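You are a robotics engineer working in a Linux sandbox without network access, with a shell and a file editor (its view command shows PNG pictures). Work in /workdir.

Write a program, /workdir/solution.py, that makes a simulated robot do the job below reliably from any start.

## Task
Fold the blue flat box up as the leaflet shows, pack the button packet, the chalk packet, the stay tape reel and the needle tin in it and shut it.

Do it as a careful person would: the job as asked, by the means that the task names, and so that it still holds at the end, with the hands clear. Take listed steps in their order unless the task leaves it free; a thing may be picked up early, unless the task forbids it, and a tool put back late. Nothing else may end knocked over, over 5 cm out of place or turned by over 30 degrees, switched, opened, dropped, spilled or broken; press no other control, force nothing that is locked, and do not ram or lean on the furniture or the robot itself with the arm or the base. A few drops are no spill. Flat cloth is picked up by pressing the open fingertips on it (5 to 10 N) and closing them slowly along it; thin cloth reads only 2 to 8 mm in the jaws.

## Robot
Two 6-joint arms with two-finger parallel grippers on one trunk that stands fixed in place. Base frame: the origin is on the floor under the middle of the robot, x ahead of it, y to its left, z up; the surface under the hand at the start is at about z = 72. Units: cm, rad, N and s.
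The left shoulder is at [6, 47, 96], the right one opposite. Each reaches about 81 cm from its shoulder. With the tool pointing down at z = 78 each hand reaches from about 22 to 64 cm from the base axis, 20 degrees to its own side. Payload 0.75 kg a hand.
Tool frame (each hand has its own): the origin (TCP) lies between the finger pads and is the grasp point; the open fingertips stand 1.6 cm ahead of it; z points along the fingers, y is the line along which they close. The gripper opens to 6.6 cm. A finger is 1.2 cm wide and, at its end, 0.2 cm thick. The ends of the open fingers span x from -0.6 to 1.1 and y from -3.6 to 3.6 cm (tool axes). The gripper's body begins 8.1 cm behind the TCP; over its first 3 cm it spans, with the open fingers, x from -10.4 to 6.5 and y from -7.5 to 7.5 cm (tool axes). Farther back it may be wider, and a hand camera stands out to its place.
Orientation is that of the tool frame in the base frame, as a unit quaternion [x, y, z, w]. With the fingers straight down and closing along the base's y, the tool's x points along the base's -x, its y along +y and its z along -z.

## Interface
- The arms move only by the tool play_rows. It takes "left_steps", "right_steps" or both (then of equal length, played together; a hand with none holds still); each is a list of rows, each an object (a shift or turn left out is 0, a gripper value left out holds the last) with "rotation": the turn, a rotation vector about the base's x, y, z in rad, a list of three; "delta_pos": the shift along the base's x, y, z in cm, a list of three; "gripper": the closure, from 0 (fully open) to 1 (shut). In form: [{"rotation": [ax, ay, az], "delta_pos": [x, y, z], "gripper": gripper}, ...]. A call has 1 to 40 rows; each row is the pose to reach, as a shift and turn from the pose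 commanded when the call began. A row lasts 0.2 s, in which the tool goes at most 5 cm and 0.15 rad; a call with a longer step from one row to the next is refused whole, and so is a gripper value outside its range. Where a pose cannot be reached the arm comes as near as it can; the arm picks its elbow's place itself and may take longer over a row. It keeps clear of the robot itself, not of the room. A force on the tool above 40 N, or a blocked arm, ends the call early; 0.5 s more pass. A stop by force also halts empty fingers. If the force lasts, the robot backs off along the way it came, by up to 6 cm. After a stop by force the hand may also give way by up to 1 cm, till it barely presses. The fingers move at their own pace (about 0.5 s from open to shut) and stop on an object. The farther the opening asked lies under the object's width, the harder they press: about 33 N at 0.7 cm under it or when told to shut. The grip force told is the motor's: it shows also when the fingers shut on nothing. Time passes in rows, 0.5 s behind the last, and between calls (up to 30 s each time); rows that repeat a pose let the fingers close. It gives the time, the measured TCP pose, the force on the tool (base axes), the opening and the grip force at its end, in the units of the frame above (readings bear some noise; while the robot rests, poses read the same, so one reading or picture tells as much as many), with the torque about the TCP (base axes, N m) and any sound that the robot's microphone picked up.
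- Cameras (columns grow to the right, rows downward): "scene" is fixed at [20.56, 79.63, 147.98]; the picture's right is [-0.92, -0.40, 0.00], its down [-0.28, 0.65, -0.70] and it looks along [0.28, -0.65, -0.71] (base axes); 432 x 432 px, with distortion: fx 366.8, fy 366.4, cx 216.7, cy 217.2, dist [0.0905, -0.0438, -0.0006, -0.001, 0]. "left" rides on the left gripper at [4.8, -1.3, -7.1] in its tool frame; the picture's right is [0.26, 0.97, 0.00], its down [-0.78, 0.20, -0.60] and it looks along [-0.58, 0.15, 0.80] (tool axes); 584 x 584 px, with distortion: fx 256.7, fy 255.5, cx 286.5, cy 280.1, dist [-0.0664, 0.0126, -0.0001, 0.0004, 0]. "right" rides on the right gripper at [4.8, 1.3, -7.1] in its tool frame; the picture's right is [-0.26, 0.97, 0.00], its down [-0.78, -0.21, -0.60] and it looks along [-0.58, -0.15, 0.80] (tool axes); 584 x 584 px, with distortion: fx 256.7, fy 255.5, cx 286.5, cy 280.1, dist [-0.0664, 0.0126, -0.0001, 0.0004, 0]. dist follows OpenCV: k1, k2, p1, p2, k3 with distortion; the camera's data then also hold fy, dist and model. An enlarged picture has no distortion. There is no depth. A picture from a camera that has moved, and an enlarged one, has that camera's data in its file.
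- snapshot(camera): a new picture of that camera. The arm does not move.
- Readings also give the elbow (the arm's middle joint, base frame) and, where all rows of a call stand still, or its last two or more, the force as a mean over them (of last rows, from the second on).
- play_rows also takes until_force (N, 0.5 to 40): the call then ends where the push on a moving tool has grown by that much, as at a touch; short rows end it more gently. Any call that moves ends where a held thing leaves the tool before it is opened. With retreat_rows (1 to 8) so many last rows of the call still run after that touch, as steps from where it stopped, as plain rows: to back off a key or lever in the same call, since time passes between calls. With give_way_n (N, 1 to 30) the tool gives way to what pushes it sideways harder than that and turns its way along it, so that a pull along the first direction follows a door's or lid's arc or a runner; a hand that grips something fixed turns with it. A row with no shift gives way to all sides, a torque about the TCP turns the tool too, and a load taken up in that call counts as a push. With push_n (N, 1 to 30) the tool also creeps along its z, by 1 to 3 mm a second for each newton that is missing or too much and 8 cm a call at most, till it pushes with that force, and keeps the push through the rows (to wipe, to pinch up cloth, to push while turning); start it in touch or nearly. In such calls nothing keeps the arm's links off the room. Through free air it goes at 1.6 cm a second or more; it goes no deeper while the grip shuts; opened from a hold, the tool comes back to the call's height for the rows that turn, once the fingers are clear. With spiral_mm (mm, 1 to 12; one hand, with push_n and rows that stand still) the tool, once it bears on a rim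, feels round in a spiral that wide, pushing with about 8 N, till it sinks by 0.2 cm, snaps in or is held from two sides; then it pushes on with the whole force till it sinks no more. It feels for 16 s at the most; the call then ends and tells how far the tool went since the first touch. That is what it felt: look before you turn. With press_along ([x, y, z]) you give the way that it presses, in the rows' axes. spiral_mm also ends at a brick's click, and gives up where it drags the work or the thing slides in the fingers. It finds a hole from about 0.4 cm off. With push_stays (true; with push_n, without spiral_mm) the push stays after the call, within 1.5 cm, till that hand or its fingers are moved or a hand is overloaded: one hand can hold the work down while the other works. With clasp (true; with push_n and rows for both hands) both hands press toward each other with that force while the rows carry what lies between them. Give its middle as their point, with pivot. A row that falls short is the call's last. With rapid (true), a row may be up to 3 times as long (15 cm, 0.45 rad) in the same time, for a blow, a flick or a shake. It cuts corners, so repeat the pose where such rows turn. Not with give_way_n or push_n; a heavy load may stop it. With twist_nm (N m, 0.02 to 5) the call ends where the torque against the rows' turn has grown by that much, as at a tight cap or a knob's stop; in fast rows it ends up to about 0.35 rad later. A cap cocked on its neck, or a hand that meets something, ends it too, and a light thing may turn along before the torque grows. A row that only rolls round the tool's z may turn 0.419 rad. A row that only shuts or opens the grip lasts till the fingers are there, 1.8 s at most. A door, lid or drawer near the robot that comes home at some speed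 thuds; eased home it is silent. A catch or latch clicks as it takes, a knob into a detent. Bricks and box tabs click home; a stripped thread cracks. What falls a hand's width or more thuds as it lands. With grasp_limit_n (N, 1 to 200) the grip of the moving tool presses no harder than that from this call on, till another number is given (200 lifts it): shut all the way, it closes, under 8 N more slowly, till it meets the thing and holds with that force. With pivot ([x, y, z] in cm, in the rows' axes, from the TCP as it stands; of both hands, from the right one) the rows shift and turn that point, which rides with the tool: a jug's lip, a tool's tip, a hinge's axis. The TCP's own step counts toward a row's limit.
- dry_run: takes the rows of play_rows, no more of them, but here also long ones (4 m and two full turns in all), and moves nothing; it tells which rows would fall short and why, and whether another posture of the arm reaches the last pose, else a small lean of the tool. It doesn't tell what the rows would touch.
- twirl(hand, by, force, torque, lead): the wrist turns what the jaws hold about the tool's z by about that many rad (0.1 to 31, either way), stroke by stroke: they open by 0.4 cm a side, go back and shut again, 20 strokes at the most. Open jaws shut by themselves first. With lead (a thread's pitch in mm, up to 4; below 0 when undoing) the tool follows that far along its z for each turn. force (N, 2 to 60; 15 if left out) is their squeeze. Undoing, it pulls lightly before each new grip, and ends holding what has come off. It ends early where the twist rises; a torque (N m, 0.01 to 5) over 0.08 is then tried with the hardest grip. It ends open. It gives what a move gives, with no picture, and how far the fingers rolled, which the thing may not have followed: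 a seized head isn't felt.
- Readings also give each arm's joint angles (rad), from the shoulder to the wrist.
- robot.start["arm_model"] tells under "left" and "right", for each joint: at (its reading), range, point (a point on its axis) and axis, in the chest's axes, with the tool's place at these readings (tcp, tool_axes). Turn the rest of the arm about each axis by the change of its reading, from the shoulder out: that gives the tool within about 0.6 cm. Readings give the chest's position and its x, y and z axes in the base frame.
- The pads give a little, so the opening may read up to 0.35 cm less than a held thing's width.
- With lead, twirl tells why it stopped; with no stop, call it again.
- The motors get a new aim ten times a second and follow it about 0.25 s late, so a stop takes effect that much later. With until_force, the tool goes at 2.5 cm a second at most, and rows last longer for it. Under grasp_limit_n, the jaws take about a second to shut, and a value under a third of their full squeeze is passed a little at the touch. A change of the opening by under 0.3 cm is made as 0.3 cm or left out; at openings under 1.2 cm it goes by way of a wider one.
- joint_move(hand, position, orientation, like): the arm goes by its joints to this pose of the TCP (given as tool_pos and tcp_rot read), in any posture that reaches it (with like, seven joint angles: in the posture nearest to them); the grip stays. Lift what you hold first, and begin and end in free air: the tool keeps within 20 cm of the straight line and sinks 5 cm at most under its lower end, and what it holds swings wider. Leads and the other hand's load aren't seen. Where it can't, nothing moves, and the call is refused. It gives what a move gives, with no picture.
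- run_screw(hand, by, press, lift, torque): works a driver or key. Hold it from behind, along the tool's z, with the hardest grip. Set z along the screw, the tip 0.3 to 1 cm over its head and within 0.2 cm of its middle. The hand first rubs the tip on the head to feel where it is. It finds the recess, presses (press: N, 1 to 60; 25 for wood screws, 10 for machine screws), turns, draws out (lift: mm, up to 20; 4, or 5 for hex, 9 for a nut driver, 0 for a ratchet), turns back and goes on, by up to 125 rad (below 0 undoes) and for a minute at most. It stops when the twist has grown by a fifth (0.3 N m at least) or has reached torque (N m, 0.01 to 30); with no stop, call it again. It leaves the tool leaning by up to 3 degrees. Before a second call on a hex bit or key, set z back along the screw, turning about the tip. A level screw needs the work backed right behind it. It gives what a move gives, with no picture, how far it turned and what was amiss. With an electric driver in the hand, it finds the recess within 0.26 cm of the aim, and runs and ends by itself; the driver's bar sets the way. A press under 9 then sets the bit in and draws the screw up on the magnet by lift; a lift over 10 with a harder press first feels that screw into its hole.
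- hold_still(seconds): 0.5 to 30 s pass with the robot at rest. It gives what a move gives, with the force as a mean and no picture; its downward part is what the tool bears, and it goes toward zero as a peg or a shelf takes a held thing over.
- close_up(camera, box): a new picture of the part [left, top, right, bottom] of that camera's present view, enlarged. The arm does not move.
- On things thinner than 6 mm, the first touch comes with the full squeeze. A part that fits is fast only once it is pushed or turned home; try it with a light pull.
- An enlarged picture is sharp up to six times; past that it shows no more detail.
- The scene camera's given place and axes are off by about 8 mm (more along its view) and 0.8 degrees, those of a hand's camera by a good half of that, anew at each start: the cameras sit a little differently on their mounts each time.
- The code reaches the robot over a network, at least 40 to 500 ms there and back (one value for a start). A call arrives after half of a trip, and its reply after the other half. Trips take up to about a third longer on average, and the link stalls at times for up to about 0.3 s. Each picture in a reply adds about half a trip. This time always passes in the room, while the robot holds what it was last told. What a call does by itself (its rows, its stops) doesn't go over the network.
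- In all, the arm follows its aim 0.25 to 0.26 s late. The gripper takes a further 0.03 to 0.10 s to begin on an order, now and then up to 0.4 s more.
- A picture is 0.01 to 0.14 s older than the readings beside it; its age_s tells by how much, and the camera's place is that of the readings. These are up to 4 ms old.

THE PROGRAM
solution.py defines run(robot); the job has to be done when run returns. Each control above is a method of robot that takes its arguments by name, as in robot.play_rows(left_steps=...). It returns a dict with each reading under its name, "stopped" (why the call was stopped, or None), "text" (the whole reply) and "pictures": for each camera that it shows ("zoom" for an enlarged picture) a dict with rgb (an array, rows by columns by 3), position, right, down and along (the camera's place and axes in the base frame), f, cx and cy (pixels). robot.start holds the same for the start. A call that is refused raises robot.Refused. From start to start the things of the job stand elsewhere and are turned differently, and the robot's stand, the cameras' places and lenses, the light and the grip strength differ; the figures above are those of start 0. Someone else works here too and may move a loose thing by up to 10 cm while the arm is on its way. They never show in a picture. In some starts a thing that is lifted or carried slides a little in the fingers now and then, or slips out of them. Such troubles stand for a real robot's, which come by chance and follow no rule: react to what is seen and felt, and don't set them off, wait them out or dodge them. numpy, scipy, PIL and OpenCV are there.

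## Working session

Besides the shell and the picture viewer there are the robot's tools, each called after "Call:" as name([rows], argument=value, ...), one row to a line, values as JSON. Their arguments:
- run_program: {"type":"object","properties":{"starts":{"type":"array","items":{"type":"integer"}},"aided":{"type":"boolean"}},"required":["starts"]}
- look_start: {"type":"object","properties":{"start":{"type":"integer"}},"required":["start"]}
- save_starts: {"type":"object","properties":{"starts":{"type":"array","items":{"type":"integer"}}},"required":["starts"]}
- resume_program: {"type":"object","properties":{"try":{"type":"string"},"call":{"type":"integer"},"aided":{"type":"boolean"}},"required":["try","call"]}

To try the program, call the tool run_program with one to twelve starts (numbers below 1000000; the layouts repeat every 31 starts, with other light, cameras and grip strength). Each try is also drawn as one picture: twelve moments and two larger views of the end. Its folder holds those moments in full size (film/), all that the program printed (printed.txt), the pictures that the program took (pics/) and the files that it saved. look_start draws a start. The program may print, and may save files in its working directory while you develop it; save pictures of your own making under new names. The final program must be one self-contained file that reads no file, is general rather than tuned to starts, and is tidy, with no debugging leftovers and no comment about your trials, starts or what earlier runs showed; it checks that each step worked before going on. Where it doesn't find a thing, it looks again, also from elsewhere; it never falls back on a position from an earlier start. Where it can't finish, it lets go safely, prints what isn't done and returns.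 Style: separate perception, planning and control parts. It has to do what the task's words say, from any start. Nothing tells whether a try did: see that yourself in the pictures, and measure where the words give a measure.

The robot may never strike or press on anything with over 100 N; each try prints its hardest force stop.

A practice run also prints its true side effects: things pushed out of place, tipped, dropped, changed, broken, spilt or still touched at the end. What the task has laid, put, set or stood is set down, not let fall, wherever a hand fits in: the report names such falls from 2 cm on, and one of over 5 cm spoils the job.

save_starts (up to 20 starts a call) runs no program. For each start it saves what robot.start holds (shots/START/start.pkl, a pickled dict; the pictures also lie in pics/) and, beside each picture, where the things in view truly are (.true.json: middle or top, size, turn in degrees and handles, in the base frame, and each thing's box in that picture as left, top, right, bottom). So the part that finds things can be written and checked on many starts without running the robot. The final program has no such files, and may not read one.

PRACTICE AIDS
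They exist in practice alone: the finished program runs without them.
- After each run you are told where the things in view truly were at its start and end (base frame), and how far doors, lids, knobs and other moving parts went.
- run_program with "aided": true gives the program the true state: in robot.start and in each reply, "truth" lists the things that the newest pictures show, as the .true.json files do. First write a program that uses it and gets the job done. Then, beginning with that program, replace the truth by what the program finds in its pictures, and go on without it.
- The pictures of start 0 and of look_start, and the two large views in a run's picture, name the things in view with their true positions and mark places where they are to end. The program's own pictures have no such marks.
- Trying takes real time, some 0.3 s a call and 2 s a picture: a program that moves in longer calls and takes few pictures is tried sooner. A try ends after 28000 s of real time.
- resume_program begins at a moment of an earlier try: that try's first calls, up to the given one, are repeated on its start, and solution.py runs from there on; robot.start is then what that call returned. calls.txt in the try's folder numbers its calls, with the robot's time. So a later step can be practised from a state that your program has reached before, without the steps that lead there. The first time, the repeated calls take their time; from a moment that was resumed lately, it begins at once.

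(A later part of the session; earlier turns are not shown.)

```bash
cd /workdir && cat src/d_vision.py src/e_tracker.py
```

```text
# ---------------------------------------------------------------- perception: pictures and edges

def disc(radius):
    return cv2.getStructuringElement(cv2.MORPH_ELLIPSE, (2 * radius + 1, 2 * radius + 1))


def sample(image, pixels, outside=0.0):
    pixels = np.float32(np.clip(pixels, -1e4, 1e4))
    return cv2.remap(image, pixels[..., 0], pixels[..., 1], cv2.INTER_LINEAR, borderValue=outside)


class Picture:
    """A camera picture with its lens, and maps of what is card and what is robot."""

    def __init__(self, camera, data, joints=None):
        self.camera, self.joints, self.rgb = camera, joints, data["rgb"]
        self.pose = Pose(data["position"], axes_from(data["along"], data["down"]))
        self.focal = np.array([data["f"], data.get("fy", data["f"])])
        self.centre = np.array([data["cx"], data["cy"]])
        self.dist = np.array(data.get("dist", np.zeros(5)), float)
        self.size = np.array(self.rgb.shape[1::-1])
        self.smooth = cv2.GaussianBlur(np.float32(self.rgb), (0, 0), 0.8)
        red, green, blue = cv2.split(self.smooth)
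        self.blue = blue - (red + green) / 2
        self.card = np.float32((blue > 1.04 * green + 1) & (blue + 6 > 1.4 * (red + 6)))
        self.chroma = self.smooth.max(-1) - self.smooth.min(-1)
        self.hidden = self.fingers = np.zeros_like(self.blue)
        grey = np.uint8((self.smooth.max(-1) < 115) & (self.chroma < 0.14 * self.smooth.max(-1) + 6))
        self.hide(cv2.morphologyEx(grey, cv2.MORPH_OPEN, disc(5)), 3)

    def hide(self, mask, margin):
        self.hidden = np.maximum(self.hidden, cv2.dilate(mask, disc(margin)))

    def hide_fingers(self, mount, opening, margin):
        mask = np.zeros(self.blue.shape, np.uint8)
        for side in (-1, 1):
            corners = finger_corners(opening, side)
            edges = np.linspace(corners[:-4], corners[4:], 6).reshape(-1, 3)
            edges = edges[mount.inverse()(edges)[:, 2] > 1.0]
            outline = np.vstack([self.project(edges, mount), [self.centre + [400 * side, 400]]])
            cv2.fillConvexPoly(mask, cv2.convexHull(np.int32(outline)), 1)
        self.fingers = np.float32(mask)
        self.hide(mask, margin)

    def project(self, points, pose):
        """Pixels of points; far outside the picture for what is not ahead of the lens."""
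        local = pose.inverse()(points)
        flat = local[..., :2] / np.maximum(local[..., 2:], 1e-3)
        r2 = np.minimum((flat ** 2).sum(-1, keepdims=True), 4.0)
        return flat * (1 + self.dist[0] * r2 + self.dist[1] * r2 ** 2) * self.focal + self.centre

    def slopes(self, points, pose):
        """Pixel change per cm of the points' motion."""
        pixels = self.project(points, pose)
        return np.stack([self.project(points + 0.01 * e, pose) - pixels for e in np.eye(3)], -1) * 100

    def rays(self, pixels, pose):
        bent = (np.asarray(pixels, float) - self.centre) / self.focal
        flat = bent
        for _ in range(8):
            r2 = (flat ** 2).sum(-1, keepdims=True)
            flat = bent / (1 + self.dist[0] * r2 + self.dist[1] * r2 ** 2)
        return np.concatenate([flat, np.ones_like(r2)], -1) @ pose.R.T

    def in_view(self, pixels, margin=0):
        return ((pixels >= margin) & (pixels < self.size - 1 - margin)).all(-1)


def design_rim(spacing=0.45):
    """Points along all panel edges: panel, place, outward direction and the panel across a crease."""
    names, rim = list(PANELS), []
    for name, panel in PANELS.items():
        joined = [other for other in names if PANELS[other].parent == name or panel.parent == other]
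        holes = [anticlockwise(slot)[::-1] for slot in SLOTS] if name == "floor" else []
        for outline in [panel.outline] + holes:
            for a, b in zip(outline, np.roll(outline, -1, 0)):
                count = int(np.linalg.norm(b - a) / spacing)
                outward = unit([b[1] - a[1], a[0] - b[0]])
                for share in (np.arange(count) + 0.5) / max(count, 1):
                    point = a + share * (b - a)
                    if name == "inner wall" and outward[1] < -0.9 and TAB_SPAN[0] < abs(point[0]) < TAB_SPAN[1]:
                        continue
                    across = [other for other in joined
                              if inside_polygon((point + 0.05 * outward)[None], PANELS[other].outline)[0] > 0]
                    rim.append((names.index(name), [*point, 0], [*outward, 0], names.index((across + [name])[0])))
    return [np.array(column) for column in zip(*rim)]


RIM_PANEL, RIM_POINT, RIM_OUTWARD, RIM_ACROSS = design_rim()
RIM_MOVED_BY = np.array([[fold in lineage(name) for fold in FOLDS] for name in PANELS])[RIM_PANEL]


def visible_rim(carton, eye):
    """The rim points at which a blue face ends as seen from the eye: indices, places, outward steps, normals."""
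    placed = list(carton.placements().values())
    R, p = np.array([q.R for q in placed]), np.array([q.p for q in placed])
    facing = np.sign(((eye - p) * R[:, :, 2]).sum(1))
    normal = R[RIM_PANEL, :, 2] * facing[RIM_PANEL, None]
    points = np.einsum("nij,nj->ni", R[RIM_PANEL], RIM_POINT) + p[RIM_PANEL] + normal * CARD / 2
    outward = np.einsum("nij,nj->ni", R[RIM_PANEL], RIM_OUTWARD)
    sight = eye - points
    keep = (RIM_ACROSS == RIM_PANEL) | (facing[RIM_ACROSS] != facing[RIM_PANEL])
    keep &= (sight * normal).sum(1) > 0.12 * np.linalg.norm(sight, axis=1)
    for index, (panel, pose) in enumerate(zip(PANELS.values(), placed)):
        start, way = pose.inverse()(points), sight @ pose.R
        share = (facing[index] * CARD / 2 - start[:, 2]) / np.where(np.abs(way[:, 2]) < 1e-6, 1e-6, way[:, 2])
        hit = start[:, :2] + share[:, None] * way[:, :2]
        blocks = (share * np.linalg.norm(sight, axis=1) > 0.25) & (share < 1) & (RIM_PANEL != index)
        keep &= ~(blocks & (inside_polygon(hit, panel.outline) > -0.15))
    chosen = np.flatnonzero(keep)
    return chosen, points[chosen], outward[chosen], normal[chosen]


def find_edges(picture, pixels, normals, reach):
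    """How far along each normal the blue really ends (nan where no clear edge lies within reach)."""
    steps = np.arange(-reach - 3.0, reach + 3.5)
    line = pixels[:, None] + steps[None, :, None] * normals[:, None]
    blue, card, hidden = sample(picture.blue, line), sample(picture.card, line), sample(picture.hidden, line, 1.0)
    drop = blue[:, 1:-3] - blue[:, 3:-1]
    level = np.maximum(np.maximum(blue[:, :-4], blue[:, 1:-3]), 12.0)
    clear = (drop > 0.25 * level) & (np.maximum(card[:, :-4], card[:, 1:-3]) > 0.5)
    clear &= np.maximum(hidden[:, :-4], hidden[:, 4:]) < 0.1
    peak = clear[:, 1:-1] & (drop[:, 1:-1] >= drop[:, :-2]) & (drop[:, 1:-1] > drop[:, 2:])
    places = steps[3:-3]
    best = np.where(peak, np.abs(places), np.inf).argmin(1)
    rows = np.arange(len(pixels))
    before, top, after = drop[rows, best], drop[rows, best + 1], drop[rows, best + 2]
    fine = 0.5 * (before - after) / np.minimum(before - 2 * top + after, -1e-3)
    return np.where(peak[rows, best], places[best] + fine, np.nan)


def edge_evidence(picture, camera, carton, reach):
    """Rim points in open view: indices, places, pixel change per cm of their motion, pixel misses."""
    chosen, points, outward, faces = visible_rim(carton, camera.p)
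    pixels = picture.project(points, camera)
    seen = picture.in_view(pixels, 4) & (sample(picture.hidden, pixels[None], 1.0)[0] < 0.1)
    chosen, points, outward, faces, pixels = (a[seen] for a in (chosen, points, outward, faces, pixels))
    if len(chosen) == 0:
        return chosen, points, points, np.zeros(0)
    slopes = picture.slopes(points, camera)
    along = np.einsum("nij,nj->ni", slopes, np.cross(faces, outward))
    normals = along[:, ::-1] * [1, -1] / (np.linalg.norm(along, axis=1, keepdims=True) + 1e-9)
    normals *= np.sign((np.einsum("nij,nj->ni", slopes, outward) * normals).sum(1))[:, None]
    return chosen, points, np.einsum("ni,nij->nj", normals, slopes), find_edges(picture, pixels, normals, reach)


def find_fingertips(pictures, mount):
    """Tool points and pixels of the open fingers' foremost corners, from pictures with changing backdrops."""
    chroma = np.median([picture.chroma for picture in pictures], 0)
    found = []
    for side in (-1, 1):
        corners = finger_corners(FULL_OPENING, side)
        apex, low, back = pictures[0].project(corners[[0, 1, 7]], mount)
        ahead = unit(unit(apex - low) + unit(apex - back))
        left, top = np.int32(apex) - 45
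        window = chroma[top:top + 90, left:left + 90]
        grey = np.uint8(window < np.percentile(window, [5, 75]).mean())
        _, labels, stats, _ = cv2.connectedComponentsWithStats(grey)
        pixels = np.argwhere(labels == 1 + stats[1:, cv2.CC_STAT_AREA].argmax())[:, ::-1] + [left, top]
        foremost = pixels[np.argsort(pixels @ ahead)[-3:]].mean(0) + 1.2 * ahead
        if np.linalg.norm(foremost - apex) < 38:
            found.append((corners[0], foremost))
    return found


# ---------------------------------------------------------------- perception: calibration and tracking

BLOCK = {"left": slice(0, 12), "right": slice(12, 24), "scene": slice(24, 30)}
PLACE, ANGLES, UNKNOWNS = slice(30, 36), slice(36, 36 + len(FOLDS)), 36 + len(FOLDS)
HAND_SPREAD = [*np.radians([0.6, 0.6, 0.8, 2.0, 2.0, 3.0]), 0.45, 0.45, 0.45, *np.radians([0.4] * 3)]
SCENE_SPREAD = [1.0, 1.0, 1.0, *np.radians([0.8] * 3)]
SHAKE_SPREAD = np.array([0.05, 0.05, 0.05, *np.radians([0.1] * 3)])


class Tracker:
    """One joint estimate of the arms' joint offsets, the cameras' mounts and the carton's state."""

    def __init__(self, linkages, mounts):
        self.linkages, self.mounts = linkages, mounts
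        self.errors = np.zeros(30)
        self.carton = Carton.on_table(0, 0, 0)
        self.cov = np.diag(np.square([*HAND_SPREAD, *HAND_SPREAD, *SCENE_SPREAD, 3, 3, 0.1, 1e-3, 1e-3, 0.1,
                                      *[2e-3] * len(FOLDS)]))

    def offsets(self, hand):
        return self.errors[BLOCK[hand]][:6]

    def mount(self, hand):
        error = self.errors[BLOCK[hand]]
        return Pose(self.mounts[hand].p + error[6:9], turn(error[9:]) @ self.mounts[hand].R)

    def camera(self, picture):
        """Where the picture was really taken, and how that pose moves with the calibration."""
        error = self.errors[BLOCK[picture.camera]]
        if picture.camera == "scene":
            return Pose(picture.pose.p + error[:3], turn(error[3:]) @ picture.pose.R), np.eye(6)
        linkage = self.linkages[picture.camera]
        tool, points, axes = linkage.chain(picture.joints + error[:6])
        told = linkage.tool(picture.joints).inverse() @ picture.pose
        pose = tool @ Pose(told.p + error[6:9], turn(error[9:]) @ told.R)
        by_joints = np.vstack([np.cross(axes, pose.p - points).T, axes.T])
        return pose, np.hstack([by_joints, np.kron(np.eye(2), tool.R)])

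    def expect(self, carton, shift, yaw, folds):
        """Take the carton to be about like this, give or take cm, degrees and degrees for the named folds."""
        self.carton = carton
        spread = np.zeros(UNKNOWNS)
        spread[PLACE] = shift, shift, 0, 0, 0, np.radians(yaw)
        spread[ANGLES] = np.radians([folds.get(name, 0.0) for name in FOLDS])
        self.cov = self.cov + np.diag(spread ** 2)

    def doubt(self, name):
        return np.degrees(np.sqrt(np.diag(self.cov)[ANGLES][FOLDS.index(name)]))

    def apply(self, errors, carton, change):
        self.errors = errors + change[:30]
        pose = Pose(carton.pose.p + change[PLACE][:3], turn(change[PLACE][3:]) @ carton.pose.R)
        angles = {name: carton.angles[name] + step for name, step in zip(FOLDS, np.degrees(change[ANGLES]))}
        self.carton = Carton(pose, angles)

    def edge_rows(self, picture, shake, reach):
        """Linear equations from one picture: by the unknowns, by its own shake, and the misses."""
        camera, by_errors = self.camera(picture)
        camera = Pose(camera.p + shake[:3], turn(shake[3:]) @ camera.R)
        chosen, points, slopes, misses = edge_evidence(picture, camera, self.carton, reach)
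        found = np.isfinite(misses)
        chosen, points, slopes, misses = chosen[found], points[found], slopes[found], misses[found]
        by_camera = -np.hstack([slopes, np.cross(points - camera.p, slopes)])
        rows = np.zeros((len(misses), UNKNOWNS))
        rows[:, BLOCK[picture.camera]] = by_camera @ by_errors
        rows[:, PLACE] = np.hstack([slopes, np.cross(points - self.carton.pose.p, slopes)])
        placed = self.carton.placements()
        hinges = np.array([placed[name](PANELS[name].hinge) for name in FOLDS])
        axes = np.array([placed[name].R @ PANELS[name].axis for name in FOLDS])
        swing = np.cross(axes, points[:, None] - hinges)
        rows[:, ANGLES] = np.einsum("nfi,ni->nf", swing, slopes) * RIM_MOVED_BY[chosen]
        return rows, by_camera, misses

    def fit(self, pictures, reaches, guess=None):
        """Correct everything by the carton's edges, seeking them within ever fewer pixels."""
        errors, carton, prior = self.errors, self.carton, np.linalg.inv(self.cov)
        state = np.zeros(UNKNOWNS + 6 * len(pictures))
        if guess is not None:
            state[PLACE] = np.r_[guess.pose.p - carton.pose.p, rotvec_of(guess.pose.R @ carton.pose.R.T)]
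            state[ANGLES] = np.radians([guess.angles[name] - carton.angles[name] for name in FOLDS])
        stiffness = np.diag(np.r_[np.zeros(UNKNOWNS), np.tile(SHAKE_SPREAD ** -2, len(pictures))])
        stiffness[:UNKNOWNS, :UNKNOWNS] = prior
        for reach in reaches:
            self.apply(errors, carton, state)
            blocks, misses = [], []
            for index, picture in enumerate(pictures):
                own = slice(UNKNOWNS + 6 * index, UNKNOWNS + 6 * index + 6)
                rows, by_camera, miss = self.edge_rows(picture, state[own], reach)
                blocks.append(np.pad(rows, ((0, 0), (0, 6 * len(pictures)))))
                blocks[-1][:, own] = by_camera
                misses.append(miss)
            rows, misses, step = np.vstack(blocks), np.concatenate(misses), np.zeros(len(state))
            for _ in range(4):
                weights = 1 / (1 + ((misses - rows @ step) / (0.3 * reach)) ** 2) / (1.0 + 0.4 * reach) ** 2
                information = stiffness + rows.T @ (rows * weights[:, None])
                step = np.linalg.solve(information, rows.T @ (weights * misses) - stiffness @ state)
            state = state + step
        self.apply(errors, carton, state)
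        self.cov = np.linalg.inv(information)[:UNKNOWNS, :UNKNOWNS]

    def fit_fingertips(self, hand, pictures):
        """Correct a hand camera's mount by where it shows the fingertips."""
        for point, pixel in find_fingertips(pictures, self.mount(hand)):
            mount = self.mount(hand)
            slopes = pictures[0].slopes(point[None], mount)[0]
            rows = np.zeros((2, UNKNOWNS))
            rows[:, BLOCK[hand]][:, 6:] = -np.hstack([slopes, np.cross(point - mount.p, slopes)])
            gain = self.cov @ rows.T @ np.linalg.inv(rows @ self.cov @ rows.T + 1.2 ** 2 * np.eye(2))
            self.apply(self.errors, self.carton, gain @ (pixel - pictures[0].project(point, mount)))
            self.cov = self.cov - gain @ rows @ self.cov

    def agreement(self, pictures, carton=None, fold=None):
        """How many rim points (of those that a fold moves) lie on an edge, and how many should show."""
        hits = total = 0
        for picture in pictures:
            chosen, _, _, misses = edge_evidence(picture, self.camera(picture)[0], carton or self.carton, 3)
            counted = RIM_MOVED_BY[chosen, FOLDS.index(fold)] if fold else np.ones(len(chosen), bool)
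            hits, total = hits + (np.abs(misses[counted]) < 2.5).sum(), total + counted.sum()
        return hits, total
```

```bash
cd /workdir && cat src/f_search.py src/h_reach.py src/k_arm.py
```

```text
# ---------------------------------------------------------------- perception: finding the carton

CELL = 0.5
GRID_X, GRID_Y = np.meshgrid(np.arange(-10, 100, CELL), np.arange(-70, 90, CELL))
GRID_ORIGIN = np.array([GRID_X[0, 0], GRID_Y[0, 0]])


def seen_from_above(picture, camera, image, height=TABLE_Z, outside=0.0):
    """A map of the picture laid out on the level grid at this height."""
    points = np.stack([GRID_X, GRID_Y, np.full_like(GRID_X, height)], -1)
    pixels = picture.project(points, camera)
    sight = points - camera.p
    pixels[sight @ camera.R[:, 2] < 0.45 * np.linalg.norm(sight, axis=-1)] = -9
    return sample(image, pixels, outside)


def blank_guesses(tracker, pictures):
    """The two likeliest poses of the flat blank, end for end; none if too little of it shows."""
    votes = np.zeros(GRID_X.shape, np.float32)
    for picture in pictures:
        vote = (2 * picture.card - 1) * (1 - picture.hidden)
        votes += seen_from_above(picture, tracker.camera(picture)[0], vote) / len(pictures)
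    half, matches = int(32 / CELL), []
    padded = np.pad(votes, half)
    for yaw in np.arange(-180, 180, 4.0):
        shape = np.zeros((2 * half + 1, 2 * half + 1), np.float32)
        for corners in Carton.on_table(0, 0, yaw).corners().values():
            cv2.fillConvexPoly(shape, np.int32((corners[:, :2] / CELL + half) * 16), 1.0, shift=4)
        _, score, _, cell = cv2.minMaxLoc(cv2.matchTemplate(padded, shape, cv2.TM_CCORR))
        matches.append((score / shape.sum(), yaw, np.array(cell) * CELL + GRID_ORIGIN))
    best = max(matches, key=lambda match: match[0])
    other = max((m for m in matches if abs(wrap_deg(m[1] - best[1])) > 120), key=lambda match: match[0])
    return [Carton.on_table(*place, yaw) for _, yaw, place in (best, other)] if best[0] > 0.15 else []


class Silhouettes:
    """Scores how well a carton's outline covers the blue in some pictures."""

    SHRINK = 3

    def __init__(self, tracker, pictures):
        self.views = [(picture, tracker.camera(picture)[0], cv2.resize(
            (2 * picture.card - 1) * (1 - picture.hidden), None, fx=1 / self.SHRINK, fy=1 / self.SHRINK,
            interpolation=cv2.INTER_AREA)) for picture in pictures]

    def score(self, carton):
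        outlines = [np.linspace(c, np.roll(c, -1, 0), 3, endpoint=False, axis=1).reshape(-1, 3)
                    for c in carton.corners().values()]
        points, cuts = np.vstack(outlines), np.cumsum([len(outline) for outline in outlines])[:-1]
        total = 0.0
        for picture, camera, votes in self.views:
            pixels = np.clip((picture.project(points, camera) + 0.5) / self.SHRINK - 0.5, -1e3, 1e3)
            shape = np.zeros(votes.shape, np.uint8)
            for outline in np.split(np.int32(pixels * 16), cuts):
                cv2.fillPoly(shape, [outline], 1, shift=4)
            total += votes[shape > 0].sum()
        return total

    def climb(self, carton, folds, steps=(4.0, 2.0, 1.0, 0.5, 0.25)):
        """The best cover near this carton, by shifting it, turning it and bending the named folds."""
        def varied(base, kind, amount):
            if kind in FOLDS:
                return base.changed({kind: base.angles[kind] + 6 * amount})
            shift, yaw = {"x": (EX, 0), "y": (EY, 0), "yaw": (0 * EX, 3)}[kind]
            return base.changed(pose=Pose(base.pose.p + amount * shift, turn_deg(EZ, yaw * amount) @ base.pose.R))

        best = self.score(carton)
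        for step in steps:
            for _ in range(8):
                before = best
                for kind in ["x", "y", "yaw"] + (list(folds) if step <= 2.0 else []):
                    for trial in (varied(carton, kind, step), varied(carton, kind, -step)):
                        score = self.score(trial)
                        if score > best + 3:
                            best, carton = score, trial
                            break
                if best == before:
                    break
        return carton


def scan_fold(tracker, pictures, carton, name, span):
    """The carton with one fold set to where its edges show best."""
    def merit(angle):
        hits, total = tracker.agreement(pictures, carton.changed({name: angle}), name)
        return (hits - 0.35 * total) - 4 * ((angle - tracker.carton.angles[name]) / span) ** 2

    angles = tracker.carton.angles[name] + np.arange(-span, span + 1, 3.0)
    return carton.changed({name: max(angles[(angles > -25) & (angles < 185)], key=merit)})


def follow_carton(tracker, pictures):
    """Bring the tracker up to date with new pictures; gives the share of the rim that it then finds."""
    loose = [name for name in FOLDS if tracker.doubt(name) > 4]
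    guess = Silhouettes(tracker, pictures).climb(tracker.carton, loose)
    trial = copy.copy(tracker)
    trial.fit(pictures, (10, 7, 5, 3), guess)
    guess = trial.carton
    for name in loose:
        guess = scan_fold(tracker, pictures, guess, name, min(3 * tracker.doubt(name), 75))
    tracker.fit(pictures, (6, 5, 4, 3, 3), guess)
    hits, total = tracker.agreement(pictures)
    return hits / max(total, 60)


# ---------------------------------------------------------------- planning: what an arm can do, and where

PLATFORM_FRONT, PLATFORM_TOP = 17.5, 84.0
HAND_POINTS = np.array([[x, y, z] for x in (-3, 3) for y in (-7.5, 7.5) for z in (-8.1, -11)]
                       + [[-10.4, y, z] for y in (-2.3, 2.3) for z in (-8.1, -12)] + [[6.5, 0, -7]]
                       + [[x, y, -20] for x in (-4, 4) for y in (-4, 4)])


def stacked(poses):
    return np.array([pose.p for pose in poses]), np.array([pose.R for pose in poses])


def tool_at(tip, z, y):
    """The tool pose with the middle between the fingertips at this point."""
    R = axes_from(z, y)
    return Pose(tip - R @ [TIP_X, 0, TIP_Z], R)


class Room:
    """What the hands and the carton have to keep clear of."""

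    def __init__(self):
        self.far = 62.0

    def clearance(self, p, R):
        """For tool poses, the least room left round the hand's body, in cm."""
        points = p[..., None, :] + np.einsum("...ij,nj->...ni", R, HAND_POINTS)
        x, z = points[..., 0], points[..., 2]
        gaps = [z - TABLE_Z + 1.5, np.maximum(x - PLATFORM_FRONT, z - PLATFORM_TOP),
                self.far - x + 0.25 * (z - TABLE_Z)]
        return np.min(gaps, (0, -1))


def path_merit(linkage, room, p, R):
    """For paths (second last axis of p): the joints along the better wrist posture, and an ease from 1 down.

    Below 0 the path is out of reach, runs into a joint's limit or the room, or spins the wrist too fast.
    """
    first = linkage.solve(p[..., 0, :], R[..., 0, :, :])[0]
    clear = room.clearance(p, R).min(-1) / 3.0
    options = []
    for start in (first, linkage.flipped(first)):
        q, spare = linkage.track(p, R, start)
        jerk = np.abs(np.diff(q, axis=-2, prepend=q[..., :1, :])).max((-1, -2))
        terms = [clear, (spare.min(-1) - 1.0) / 7.0, (linkage.slack(q).min(-1) - 0.08) / 0.4, (0.75 - jerk) / 0.5]
        options.append((q, np.minimum(np.min(terms, 0), 1.0) - 0.03 * np.abs(q[..., 3]).mean(-1)))
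    (q0, ease0), (q1, ease1) = options
    return np.where((ease0 >= ease1)[..., None, None], q0, q1), np.maximum(ease0, ease1)


def view_poses(mount, target, distance, slopes):
    """Tool poses from which the hand camera has the target just above the fingertips."""
    sight_in_tool = unit(mount.R @ [0, -0.22, 1])
    poses = []
    for slope in slopes:
        for bearing in np.arange(0, 360, 45 if slope < 80 else 120):
            sight = -np.array([cosd(slope) * cosd(bearing), cosd(slope) * sind(bearing), sind(slope)])
            for roll in np.arange(0, 360, 45):
                R = axes_from(sight, [cosd(roll), sind(roll), 0]) @ axes_from(sight_in_tool, EY).T
                if R[2, 2] < -0.55:
                    poses.append(Pose(target - distance * sight - R @ mount.p, R))
    return poses


def reachable_views(linkage, room, poses, floor):
    """Those of the poses that are easy to reach and keep the fingers above this height, with their joints."""
    p, R = stacked(poses)
    q, ease = path_merit(linkage, room, p[:, None], R[:, None])
    good = np.flatnonzero((ease > 0.3) & (p[:, 2] > floor) & (np.abs(q[:, 0, 3]) < 1.9))
    return [poses[i] for i in good], q[good, 0]


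def calibration_postures(linkage, room, mount, target, start, count):
    """Postures that show the target and differ from each other as much as may be, in a handy order."""
    _, options = reachable_views(linkage, room, view_poses(mount, target, 28, (50, 70)), TABLE_Z + 12)
    options = options[np.abs(options[:, 5]) < 2.4]
    chosen, weights = [start], np.array([2, 2, 2, 1, 2, 0.7])
    for _ in range(min(count, len(options))):
        gaps = np.min([np.linalg.norm((options - q) * weights, axis=1) for q in chosen], 0)
        chosen.append(options[gaps.argmax()])
    return sorted(chosen[1:], key=lambda q: q[3] + 0.3 * q[5])


def telling_view(tracker, room, hand, template, start, folds, floor, taken=()):
    """The posture from which the hand camera tells most about these folds and the carton's place."""
    carton, mount = tracker.carton, tracker.mount(hand)
    corners = carton.corners()
    target = np.mean([corners[name].mean(0) for name in ["floor", *folds]], 0)
    poses, options = reachable_views(tracker.linkages[hand], room, view_poses(mount, target, 27, (52, 68)), floor)
    if not poses:
        return None
    nearby = np.argsort(np.abs(options - start).sum(1))[:24]
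    placed, merits = carton.placements(), []
    for index in nearby:
        camera = poses[index] @ mount
        chosen, points, _, _ = visible_rim(carton, camera.p)
        pixels = template.project(points, camera)
        seen = template.in_view(pixels, 10) & (sample(template.fingers, pixels[None], 1.0)[0] < 0.1)
        merit = np.log(seen.sum() + 5.0) - 0.12 * np.abs(options[index] - start).sum()
        for name in folds:
            swing = np.cross(placed[name].R @ PANELS[name].axis, points - placed[name](PANELS[name].hinge))
            motion = np.linalg.norm(template.project(points + 0.02 * swing, camera) - pixels, axis=1)
            merit += 0.5 * np.log((motion ** 2)[seen & RIM_MOVED_BY[chosen, FOLDS.index(name)]].sum() + 1) / len(folds)
        merits.append(merit - sum(3 * np.exp(-np.linalg.norm(camera.p - eye) / 12) for eye in taken))
    return options[nearby[np.argmax(merits)]]


# ---------------------------------------------------------------- control: the arms

class Trouble(Exception):
    """A step did not work out."""


class Body:
    """The link to the robot, with its latest readings."""

    def __init__(self, robot):
        self.robot, self.readings = robot, dict(robot.start)

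    def call(self, control, **arguments):
        try:
            reply = getattr(self.robot, control)(**arguments)
        except self.robot.Refused as refusal:
            raise Trouble(f"{control} was refused: {refusal}") from None
        self.readings.update(reply)
        return reply

    def joints(self, hand):
        return np.array(self.readings[hand + "_joint angles"])[JOINTS]

    def read_pose(self, hand):
        return Pose(self.readings[hand + "_tool_pos"],
                    Rotation.from_quat(self.readings[hand + "_tcp_rot"]).as_matrix())

    def picture(self, camera, data):
        return Picture(camera, data, None if camera == "scene" else self.joints(camera))


class Arm:
    """One arm, driven in true poses: the tracker's joint offsets are taken out of every command."""

    def __init__(self, body, tracker, hand):
        self.body, self.tracker, self.hand = body, tracker, hand
        self.linkage = tracker.linkages[hand]

    @property
    def joints(self):
        return self.body.joints(self.hand) + self.tracker.offsets(self.hand)

    @property
    def pose(self):
        as_read = self.linkage.tool(self.body.joints(self.hand))
        return self.linkage.tool(self.joints) @ as_read.inverse() @ self.body.read_pose(self.hand)

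    @property
    def opening(self):
        return self.body.readings[self.hand + "_grip_width"]

    @property
    def force(self):
        return np.array(self.body.readings[self.hand + "_wrist_force"])

    def play(self, poses, openings=None, **options):
        """Pass through the poses, one to a row, starting from where the tool is; False if stopped early."""
        joints, _ = self.linkage.track(np.array([pose.p for pose in poses]), np.array([pose.R for pose in poses]),
                                       self.joints)
        aims = [self.linkage.tool(q - self.tracker.offsets(self.hand)) for q in joints]
        openings = np.broadcast_to(np.nan if openings is None else openings, len(aims))
        anchor = self.body.read_pose(self.hand)
        for first in range(0, len(aims), 40):
            rows = []
            for aim, opening in zip(aims[first:first + 40], openings[first:]):
                rows.append({"delta_pos": (aim.p - anchor.p).tolist(),
                             "rotation": rotvec_of(aim.R @ anchor.R.T).tolist()})
                if np.isfinite(opening):
                    rows[-1]["gripper"] = float(np.clip(1 - opening / FULL_OPENING, 0, 1))
            if self.body.call("play_rows", **{self.hand + "_steps": rows}, **options)["stopped"]:
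                return False
            anchor = aim
        return True

    def glide(self, *poses, step=2.0, opening=None, rest=1, **options):
        """Go straight from pose to pose, at most step cm to a row."""
        path = densified([self.pose, *poses], step)
        return self.play(path + path[-1:] * rest, opening, **options)

    def settle(self, pose, within=0.12, tries=4):
        """Take out what the soft joints leave of a move."""
        for _ in range(tries):
            if pose_gap(self.pose, pose) < within:
                break
            self.glide(pose)

    def press(self, newtons, most=1.2):
        """Sink in small steps till the tool bears about this hard on what is under it."""
        while most > 0 and self.force[2] < newtons - 3:
            step = min(0.3, (newtons - self.force[2]) / 50)
            most -= step
            self.play([self.pose.shifted(-step * EZ)])
        return most > 0

    def grip(self, opening, **options):
        return self.play([self.pose], opening, **options)

    def swing(self, joints):
        """Go through free air to a posture."""
        as_read = joints - self.tracker.offsets(self.hand)
        pose = self.linkage.tool(as_read)
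        reply = self.body.call("joint_move", hand=self.hand, position=pose.p.tolist(),
                               orientation=Rotation.from_matrix(pose.R).as_quat().tolist(),
                               like=np.insert(as_read, 2, 0.0).tolist())
        return not reply["stopped"]

    def snapshot(self):
        picture = self.body.picture(self.hand, self.body.call("snapshot", camera=self.hand)["pictures"][self.hand])
        picture.hide_fingers(self.tracker.mount(self.hand), self.opening, 6)
        return picture
```

```bash
cd /workdir && cat src/m_bench.py dev/dev.py dev/common.py dev/x1.py dev/x.py mk.py sheet.py dev/off.py
```

```text
# ---------------------------------------------------------------- control: looking and getting about

class Bench:
    """The two arms at the table, with all that is known of it."""

    def __init__(self, robot):
        self.body = body = Body(robot)
        self.first = {name: body.picture(name, data) for name, data in robot.start["pictures"].items()}
        hands = ("left", "right")
        chest = np.array(robot.start["chest position"])
        self.tracker = Tracker({hand: Linkage(robot.start["arm_model"][hand], chest) for hand in hands},
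                               {hand: body.read_pose(hand).inverse() @ self.first[hand].pose for hand in hands})
        self.arms = {hand: Arm(body, self.tracker, hand) for hand in hands}
        self.left, self.right = self.arms.values()
        self.room = Room()
        for hand in hands:
            self.first[hand].hide_fingers(self.tracker.mount(hand), FULL_OPENING, 20)

    @property
    def carton(self):
        return self.tracker.carton

    def ceiling(self):
        """The height at which the fingers pass over everything on the table."""
        return max(TABLE_Z + 9, max(corners[:, 2].max() for corners in self.carton.corners().values()) + 4.5)

    def swing_is_clear(self, arm, start, end):
        poses = [arm.linkage.tool(q) for q in np.linspace(start, end, 14)[1:-1]]
        p, R = stacked(poses)
        lowest = (p[:, None] + np.einsum("nij,mj->nmi", R, HAND_POINTS))[..., 2].min()
        floor = min(self.ceiling(), arm.linkage.tool(start).p[2], arm.linkage.tool(end).p[2]) - 1.0
        return self.room.clearance(p, R).min() > 1 and min(p[:, 2].min(), lowest + 2) > floor

    def travel(self, arm, joints):
        """Take the hand through free air to a posture, higher up if the straight swing is not clear."""
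        start = arm.joints
        route = [joints]
        for rise in (0.2, 0.4, 0.6):
            if all(self.swing_is_clear(arm, a, b) for a, b in zip([start] + route, route)):
                break
            route = [(start + joints) / 2 - [0, rise, 0, 0, 0, 0], joints]
        for posture in route:
            if not arm.swing(posture):
                raise Trouble("the arm met something on its way")

    def scene_picture(self):
        """An enlarged picture of the carton from the fixed camera."""
        whole = self.first["scene"]
        pixels = whole.project(np.vstack(list(self.carton.corners().values())), self.tracker.camera(whole)[0])
        size = min(np.ptp(pixels, axis=0).max() + 30, whole.size.min() - 1)
        corner = np.clip((pixels.min(0) + pixels.max(0) - size) / 2, 0, whole.size - 1 - size)
        reply = self.body.call("close_up", camera="scene", box=[int(v) for v in (*corner, *(corner + size))])
        return self.body.picture("scene", reply["pictures"]["zoom"])

    def calibrate(self, arm, count):
        """Learn an arm's errors from pictures of the carton out of several postures."""
        target = self.carton.pose([0, 3, 0])
        pictures = []
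        for posture in calibration_postures(arm.linkage, self.room, self.tracker.mount(arm.hand), target,
                                            arm.joints, count):
            self.travel(arm, posture)
            pictures.append(arm.snapshot())
        self.tracker.fit_fingertips(arm.hand, pictures)
        for picture in pictures:
            picture.hide_fingers(self.tracker.mount(arm.hand), FULL_OPENING, 6)
        return pictures

    def find_blank(self):
        guesses = blank_guesses(self.tracker, [self.first["scene"], self.first["left"]])
        self.tracker.carton = guesses[0]
        pictures = self.calibrate(self.left, 7) + [self.scene_picture()]
        self.tracker.fit(pictures, (40, 40, 30, 30, 20, 20, 14, 10, 7, 5, 3, 3))
        self.tracker.expect(self.carton, 0.02, 0.1, {})
        return self.tracker.agreement(pictures)

    def look(self, arm=None):
        """Bring the carton's state up to date; gives the share of its rim that was found."""
        arm = arm or self.left
        loose = [name for name in FOLDS if self.tracker.doubt(name) > 4]
        posture = telling_view(self.tracker, self.room, arm.hand, self.first[arm.hand], arm.joints, loose,
                               self.ceiling())
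        self.travel(arm, posture)
        return follow_carton(self.tracker, [arm.snapshot()])


import pickle, time, base64, zlib, traceback
np.set_printoptions(precision=2, suppress=True, linewidth=170)
LOG=open('log.txt','w'); TRUTH={}; FRESH=[]; NV=[0]
def log(*a):
    print(*a,file=LOG); LOG.flush()
def short(n): return n.replace('blue flat box','').strip() or 'box'
ABBR={n:''.join(w[0] for w in n.split()).upper() for n in FOLDS}; ABBR['lid']='LID'; ABBR['lid flap']='FLAP'
_call=Body.call
def _logged(self,control,**a):
    r=_call(self,control,**a)
    if r.get('truth'):
        FRESH[:]=[short(t['name']) for t in r['truth']]
        for t in r['truth']: TRUTH[short(t['name'])]=t
    extra=[l[:130] for l in r['text'].split('\n') if not l.startswith(('left_','right_','chest','clock','left joints','right joints','stops so far')) and 'as much as was asked' not in l]
    if control in('play_rows','joint_move','hold_still') and (extra or r['stopped']): log('   !',self.robot._n-1,control,r['stopped'] or '',[e for e in extra if not r['stopped'] or r['stopped'][:20] not in e])
    return r
Body.call=_logged
def fmt(angles): return ' '.join(f'{ABBR[n]}={v:.0f}' for n,v in angles.items() if abs(v)>1.5)
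def truth_line():
    if 'box' not in TRUTH: return ''
    b=TRUTH['box']; return f"T({b['centre'][0]},{b['centre'][1]},{b['yaw']:.0f}{' tilt %d'%b['tilt'] if b['tilt'] else ''}) "+fmt({n:TRUTH[n]['now'] for n in FOLDS if n in FRESH and 'now' in TRUTH[n]})
def est(B,tag=''):
    c=B.carton; log(f"#{B.body.robot._n-1} {tag} E({c.pose.p[0]:.1f},{c.pose.p[1]:.1f},{c.pose.yaw:.1f}) {fmt(c.angles)} | {truth_line()}")
def state(B,arm,tag,frame,aim=None):
    p=frame.inverse()@arm.pose; s=''
    if aim is not None: s=f'err {frame.R.T@(arm.pose.p-aim.p)} {np.degrees(frame.R.T@rotvec_of(arm.pose.R@aim.R.T)).round(1)}'
    log(f"#{B.body.robot._n-1} {tag} tip {p([TIP_X,0,TIP_Z])} {s} F {(frame.R.T@arm.force).round(0)} w {arm.opening} g {B.body.readings[arm.hand+'_grip_force']:.0f} | {truth_line()}")
def draw(pic,cam,carton):
    im=pic.rgb.copy(); ch,pts,J,e=edge_evidence(pic,cam,carton,3)
    for uv,m in zip(pic.project(pts,cam),e): cv2.circle(im,tuple(int(v) for v in uv*16),16,(255,255,0) if abs(m)<2.5 else (255,0,0),-1,cv2.LINE_AA,4)
    return im
def save(im,tag):
    NV[0]+=1; cv2.imwrite(f'v_{NV[0]:03d}_{tag}.jpg',im[...,::-1])
_follow=follow_carton; LOOKS=[]
def follow_carton(tracker,pictures,*a,**k):
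    before=copy.copy(tracker); share=_follow(tracker,pictures,*a,**k)
    if DRAW:
        for p in pictures: save(draw(p,tracker.camera(p)[0],tracker.carton),'fit')
    return share
DRAW=False
def peek(B,point,size=28,tag='peek'):
    w=B.first['scene']; cam=B.tracker.camera(w)[0]; uv=w.project(np.array(point,float),cam); h=size/2*w.focal[0]/np.linalg.norm(point-cam.p)
    c=np.clip(uv-h,0,w.size-1-2*h); r=B.body.call('close_up',camera='scene',box=[int(v) for v in(*c,*(c+2*h))]); save(r['pictures']['zoom']['rgb'],tag)
def handpic(B,arm,tag='hand'): save(B.body.call('snapshot',camera=arm.hand)['pictures'][arm.hand]['rgb'],tag)
def checkpoint(B,name,extra=None):
    B.body.call('hold_still',seconds=0.5); n=B.body.robot._n-1
    t=B.tracker; pose=lambda p:(p.p,p.R)
    d=dict(errors=t.errors,cov=t.cov,carton=(pose(t.carton.pose),t.carton.angles),truth=TRUTH,fresh=FRESH,room=B.room.__dict__,extra=extra,readings={k:v for k,v in B.body.readings.items() if k.startswith(('left_','right_'))},start=B.start)
    pickle.dump(d,open(f'ck_{name}_{n+OFFSET[0]}.pkl','wb')); log('checkpoint',name,n+OFFSET[0])
OFFSET=[0]
class Shim:
    def __init__(s,robot,start): s.__dict__.update(_r=robot,start=start)
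    def __getattr__(s,k): return getattr(s._r,k)
def begin(robot,cls=None):
    cls=cls or Bench
    if not globals().get('CK'):
        B=cls(robot); B.start={k:v for k,v in robot.start.items() if k!='truth'}
        B.start['pictures']={k:{**v,'rgb':np.zeros_like(v['rgb'])} for k,v in B.start['pictures'].items()}
        for t in robot.start.get('truth',[]): TRUTH[short(t['name'])]=t; FRESH.append(short(t['name']))
        return B
    d=pickle.loads(zlib.decompress(base64.b64decode(CK))); B=cls(Shim(robot,d['start'])); B.start=d['start']; B.body.readings.update(d['readings'])
    t=B.tracker; t.errors=d['errors']; t.cov=d['cov']; t.carton=Carton(Pose(*d['carton'][0]),d['carton'][1]); TRUTH.update(d['truth']); FRESH[:]=d['fresh']; B.room.__dict__.update(d['room']); B.extra=d['extra']
    OFFSET[0]=CKN-(robot._n-1)
    return B
def run(robot):
    t0=time.time(); B=begin(robot,globals().get('Job'))
    try: experiment(B)
    except Exception: log(traceback.format_exc())
    log(f"end #{robot._n-1} clock {B.body.readings['clock']} real {time.time()-t0:.0f}")
DOWN=[0,0,-1]
def approach(B,arm,path,back=7.0):
    hover=path[0].shifted(-back*path[0].R[:,2]); hover=hover.shifted(EZ*max(0,B.ceiling()-hover.p[2]))
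    full=densified([hover,hover,*path],2.0); q,ease=path_merit(arm.linkage,B.room,*stacked(full)); return hover,q,ease
def best(B,arm,paths):
    o=[approach(B,arm,p) for p in paths]; i=int(np.argmax([e-0.02*np.abs(q[0]-arm.joints).sum() for h,q,e in o])); log('  ease',[round(float(e),2) for h,q,e in o],o[i][1][0],o[i][1][-1]); 
    if o[i][2]<-.3: raise Trouble('no path')
    B.travel(arm,o[i][1][0]); return i
def pry_pose(C,a,lean,w,flip,lift=0.0):
    z=np.array([sind(lean),0,-cosd(lean)]); e=np.array([cosd(lean),0,sind(lean)])
    return C@tool_at(np.array([-a,0,.15+lift])+e*w/2,z,flip*e)
def pry_plan(L,a,th0,lean0,lean1):
    def ws(th,lean):
        E=L*np.array([cosd(th),sind(th)])+.15*np.array([sind(th),-cosd(th)])*(th>5)-[-a,.15]
        return E@[cosd(lean),sind(lean)],E@[-sind(lean),cosd(lean)]
    s0=ws(th0,lean0)[1]; out=[]
    for lean in np.linspace(lean0,lean1,int(abs(lean1-lean0)/3)+2):
        ths=np.arange(th0,min(lean+90,181),.5); th=ths[np.argmin([abs(ws(t,lean)[1]-s0) for t in ths])]; out.append((lean,th,ws(th,lean)[0]))
    return s0,out
def pry(B,name,lean1,a=1.4,L=None,push=21,squeeze=13,parts=1,along=0,th0=None,moved=None,pk=False,look=True,upto=None,lean0=0.,C=None,fin=25):
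    arm=B.left; c=B.carton; C=C or c.crease(name,along); L=L or PANELS[name].length; th0=c.angles[name] if th0 is None else th0
    flat=th0<6
    if flat: lean0=-2.3
    s0,pl=pry_plan(L,a,th0,lean0,lean1); log(f'PRY {name} s0 {s0:.2f}',np.array(pl[0]),np.array(pl[-1]))
    paths=[[pry_pose(C,a,l,w,f) for l,t,w in pl] for f in(1,-1)]; f=(1,-1)[best(B,arm,paths)]; path=paths[f<0]; w=pl[0][2]; out=C.R[:,0]
    T=lambda tag: tips(B,arm,C,f,tag,name)
    if flat:
        above=pry_pose(C,a-.5,-3.4,w,f,.5); arm.glide(above,opening=w); arm.settle(above,.15,2); T('above')
        low=above.shifted(-.55*EZ); seat=low.shifted(-1.0*out); off=-.4*out
        arm.play([low,low,low.toward(seat,.5),seat,seat]); T('seated')
    else:
        above=pry_pose(C,a,lean0,min(6.6,w+1.2),f,.4); arm.glide(above,opening=min(6.6,w+1.2)); arm.settle(above,.15,2); T('above')
        arm.play([above.toward(path[0].shifted(.2*EZ),k) for k in(.5,1,1)],w)
    off=arm.pose.p-path[0].p; off[2]=0; path=[p.shifted(off) for p in path]
    arm.play([path[0].shifted(-.3*EZ)]*2); arm.press(push); T('pressed')
    arm.play([arm.pose]*5,arm.opening-1.2,grasp_limit_n=squeeze); T('closed')
    da=arm.opening-w; off=arm.pose.p-path[0].p; path=[p.shifted(off) for p in path]
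    for idx in np.array_split(np.arange(1,len(pl)),parts):
        arm.play([path[i] for i in idx],[max(pl[i][2]+da-1.2,0) for i in idx]); T(f'th {pl[idx[-1]][1]:.0f} w {pl[idx[-1]][2]:.1f}')
    peak=pl[-1][1]
    if upto:
        E=L*np.array([cosd(upto),sind(upto)])+.15*np.array([sind(upto),-cosd(upto)])-[-a,.15]; w1=E@[cosd(lean1),sind(lean1)]; w0=arm.opening; e=f*arm.pose.R[:,1]; p=arm.pose
        for ws in np.array_split(np.linspace(w0,w1,9)[1:],2):
            arm.play([p.shifted(e*(x-w0)/2) for x in ws]+[p.shifted(e*(ws[-1]-w0)/2)]*2,np.maximum(np.r_[ws,ws[-1],ws[-1]]-.4,0),grasp_limit_n=fin); T(f'squeeze to {ws[-1]:.1f}')
        peak=upto
    if pk: peek(B,C.p+3*EZ,24)
    z=arm.pose.R[:,2]; e=f*arm.pose.R[:,1]; wn=arm.opening; wo=6.6
    p=arm.pose.shifted(.7*EZ); p2=p.shifted(e*(wo-wn)/2)
    arm.play([p.toward(p2,k) for k in(0,.33,.66,1,1)],wo,grasp_limit_n=200); T('opened')
    p=arm.pose.shifted(-6*z); arm.glide(p,p.shifted(EZ*max(1,B.ceiling()+2-p.p[2])))
    if look:
        B.tracker.expect(c.changed(moved or {name:max(th0,.49*peak)}),1,4,{n:15 for n in moved or [name]}); s=B.look(); est(B,f'look {s:.2f}')
def tipzoom(B,arm,side,tag):
    P=B.first['left']; uv=P.project(np.array([.3,side*arm.opening/2,1.4]),B.tracker.mount('left'))
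    r=B.body.call('close_up',camera='left',box=[int(v) for v in(*(uv-50),*(uv+50))]); save(r['pictures']['zoom']['rgb'],tag)
def tips(B,arm,C,f,tag,name):
    p=C.inverse()@arm.pose; w=arm.opening; z=p.R[:,2]
    log(f"#{B.body.robot._n-1} {tag} lean {np.degrees(np.arctan2(z[0],-z[2])):.1f} in {p([TIP_X,-f*w/2,TIP_Z])[[0,2]]} out {p([TIP_X,f*w/2,TIP_Z])[[0,2]]} F {(C.R.T@arm.force).round(0)} M {(C.R.T@B.body.readings['left_wrist_torque'])[1]:.2f} w {w} g {B.body.readings['left_grip_force']:.0f} now {TRUTH.get(name,{}).get('now')} box {TRUTH['box']['centre'][:2] if 'box' in TRUTH else ''}")
DRAW=True
def approach(B,arm,path,back=7.0):
    hover=path[0].shifted(-back*path[0].R[:,2]); hover=hover.shifted(EZ*max(0,B.ceiling()-hover.p[2]))
    full=densified([hover,hover,*path],2.0); q,ease=path_merit(arm.linkage,B.room,*stacked(full)); return hover,q,ease
def best(B,arm,paths):
    o=[approach(B,arm,p) for p in paths]; i=int(np.argmax([e-0.02*np.abs(q[0]-arm.joints).sum() for h,q,e in o])); log('  ease',[round(float(e),2) for h,q,e in o],o[i][1][0],o[i][1][-1]); 
    B.travel(arm,o[i][1][0]); return i
def drag(B,x,y,yaw,at=(0,0),push=10):
    arm=B.left; c=B.carton; goal=Carton.on_table(x,y,yaw).pose; goal.p[2]=c.pose.p[2]
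    paths=[]
    for r in range(0,360,45):
        t=tool_at(np.array([*at,.15]),-EZ,[cosd(r),sind(r),0]); paths.append([c.pose@t,goal@t])
    a,b=paths[best(B,arm,paths)]
    arm.glide(a.shifted(.5*EZ)); state(B,arm,'above',c.pose,a.shifted(.5*EZ)); arm.settle(a.shifted(.3*EZ)); state(B,arm,'settled',c.pose,a.shifted(.3*EZ))
    arm.play([arm.pose]*3,push_n=push,press_along=[0,0,-1]); state(B,arm,'pressed',c.pose,a)
    b=Pose([*b.p[:2],arm.pose.p[2]],b.R)
    arm.glide(b,step=1.0,push_n=push,press_along=[0,0,-1]); state(B,arm,'dragged',goal,b)
    arm.glide(arm.pose.shifted(8*EZ))
    B.tracker.expect(c.changed(pose=goal),2,10,{}); s=B.look(); est(B,f'look {s:.2f}')
def experiment(B):
    B.travel(B.right,B.right.linkage.solve(np.array([30,-42,102.]),axes_from(-EZ,EY))[0])
    log(B.find_blank()); est(B,'found'); log(np.degrees(B.tracker.errors[:6]),B.tracker.errors[6:9],'sd',np.degrees(np.sqrt(np.diag(B.tracker.cov)[:6])))
    checkpoint(B,'found')
    drag(B,38,30,-90)
    checkpoint(B,'dragged')
DRAW=True
def experiment(B):
    pry(B,'left side',55,parts=4,pk=True)
    checkpoint(B,'ls1')
    if B.carton.angles['left side']<10: return
    pry(B,'left side',54,a=1.0,parts=3,pk=True,upto=137)
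    checkpoint(B,'ls2')
#!/usr/bin/env python3
"""mk.py experiment.py [run checkpoint] : dev build.  mk.py final : tidy build"""
import sys,glob,zlib,base64,os
src=''.join(open(f).read() for f in sorted(glob.glob('/workdir/src/*.py')))
if sys.argv[1]!='final':
    src+=open('/workdir/dev/dev.py').read()+'\n'+''.join(open(f).read()+'\n' for f in sys.argv[1].split(','))
    if len(sys.argv)>2:
        f=glob.glob(f'/workdir/runs/{int(sys.argv[2]):03d}_*/ck_{sys.argv[3]}_*.pkl')[0]; n=int(f[:-4].split('_')[-1])
        src+=f"\nCK={base64.b64encode(zlib.compress(open(f,'rb').read()))!r}\nCKN={n}\n"; print('resume',f.split('/')[-2],n)
compile(src,'solution.py','exec'); open('/workdir/solution.py','w').write(src)
#!/usr/bin/env python3
"""sheet.py [run-substring] [pattern...] : contact sheet of the pictures of the last (or given) run -> tmp/s.png"""
import sys,glob,os,argparse
from PIL import Image,ImageDraw
ap=argparse.ArgumentParser(); ap.add_argument('-r',default=''); ap.add_argument('-c',type=int,default=3); ap.add_argument('-s',type=int,default=440); ap.add_argument('-o',default='tmp/s.png'); ap.add_argument('-g',type=float,default=1.0); ap.add_argument('-q',action='store_true'); ap.add_argument('pat',nargs='*')
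a=ap.parse_args()
d=sorted([x for x in glob.glob('/workdir/runs/*') if a.r in os.path.basename(x)],key=lambda x:int(os.path.basename(x).split('_')[0]))[-1]
fs=[f for f in sorted(glob.glob(d+'/pics/*.png')) if not os.path.basename(f).startswith('000')]+sorted(glob.glob(d+'/v_*.png'))+sorted(glob.glob(d+'/v_*.jpg'))
if a.pat: fs=[f for f in fs if any(p in os.path.basename(f) for p in a.pat)]
if not a.q and os.path.exists(d+'/log.txt'): print(open(d+'/log.txt').read())
print(d,len(fs))
if fs:
    n=len(fs); c=min(a.c,n); W=Image.new('RGB',(c*a.s,((n+c-1)//c)*a.s))
    for i,f in enumerate(fs):
        im=Image.open(f).convert('RGB').resize((a.s,a.s),Image.LANCZOS)
        if a.g!=1: im=im.point(lambda v:255*(v/255)**a.g)
        ImageDraw.Draw(im).text((3,3),os.path.basename(f)[:-4],fill=(255,255,0)); W.paste(im,((i%c)*a.s,(i//c)*a.s))
    W.save('/workdir/'+a.o)
import pickle,glob,os,sys,time,json
for f in sorted(glob.glob('/workdir/src/*.py')): exec(compile(open(f).read(),f,'exec'))
np.set_printoptions(precision=2, suppress=True, linewidth=170)
def load(run):
    d=glob.glob('/workdir/runs/'+run)[0]; rec=pickle.load(open(d+'/rec.pkl','rb'))
    fs=[f for f in sorted(glob.glob(d+'/pics/*.png'),key=lambda f:int(os.path.basename(f).split('_')[0])) if not os.path.basename(f).startswith('000')][-len(rec):]
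    for r,f in zip(rec,fs): r['pic']['rgb']=cv2.imread(f)[...,::-1].copy(); r['file']=f
    return rec
def truth_carton(T):
    b=T['box']; return Carton.on_table(*b['centre'][:2],b['yaw'],{n:T[n]['now'] for n in FOLDS if n in T})
def draw(pic,cam,carton,k=1):
    im=cv2.resize((pic.rgb*(1-.35*pic.hidden[...,None])+np.array([40,0,0])*pic.hidden[...,None]).astype('u1'),None,fx=k,fy=k,interpolation=cv2.INTER_CUBIC); ch,pts,J,e=edge_evidence(pic,cam,carton,3)
    for uv,m in zip(pic.project(pts,cam),e): cv2.circle(im,tuple(int(v) for v in ((uv+.5)*k-.5)*16),16,(255,255,0) if abs(m)<2.5 else (255,0,0),-1,cv2.LINE_AA,4)
    return im
```

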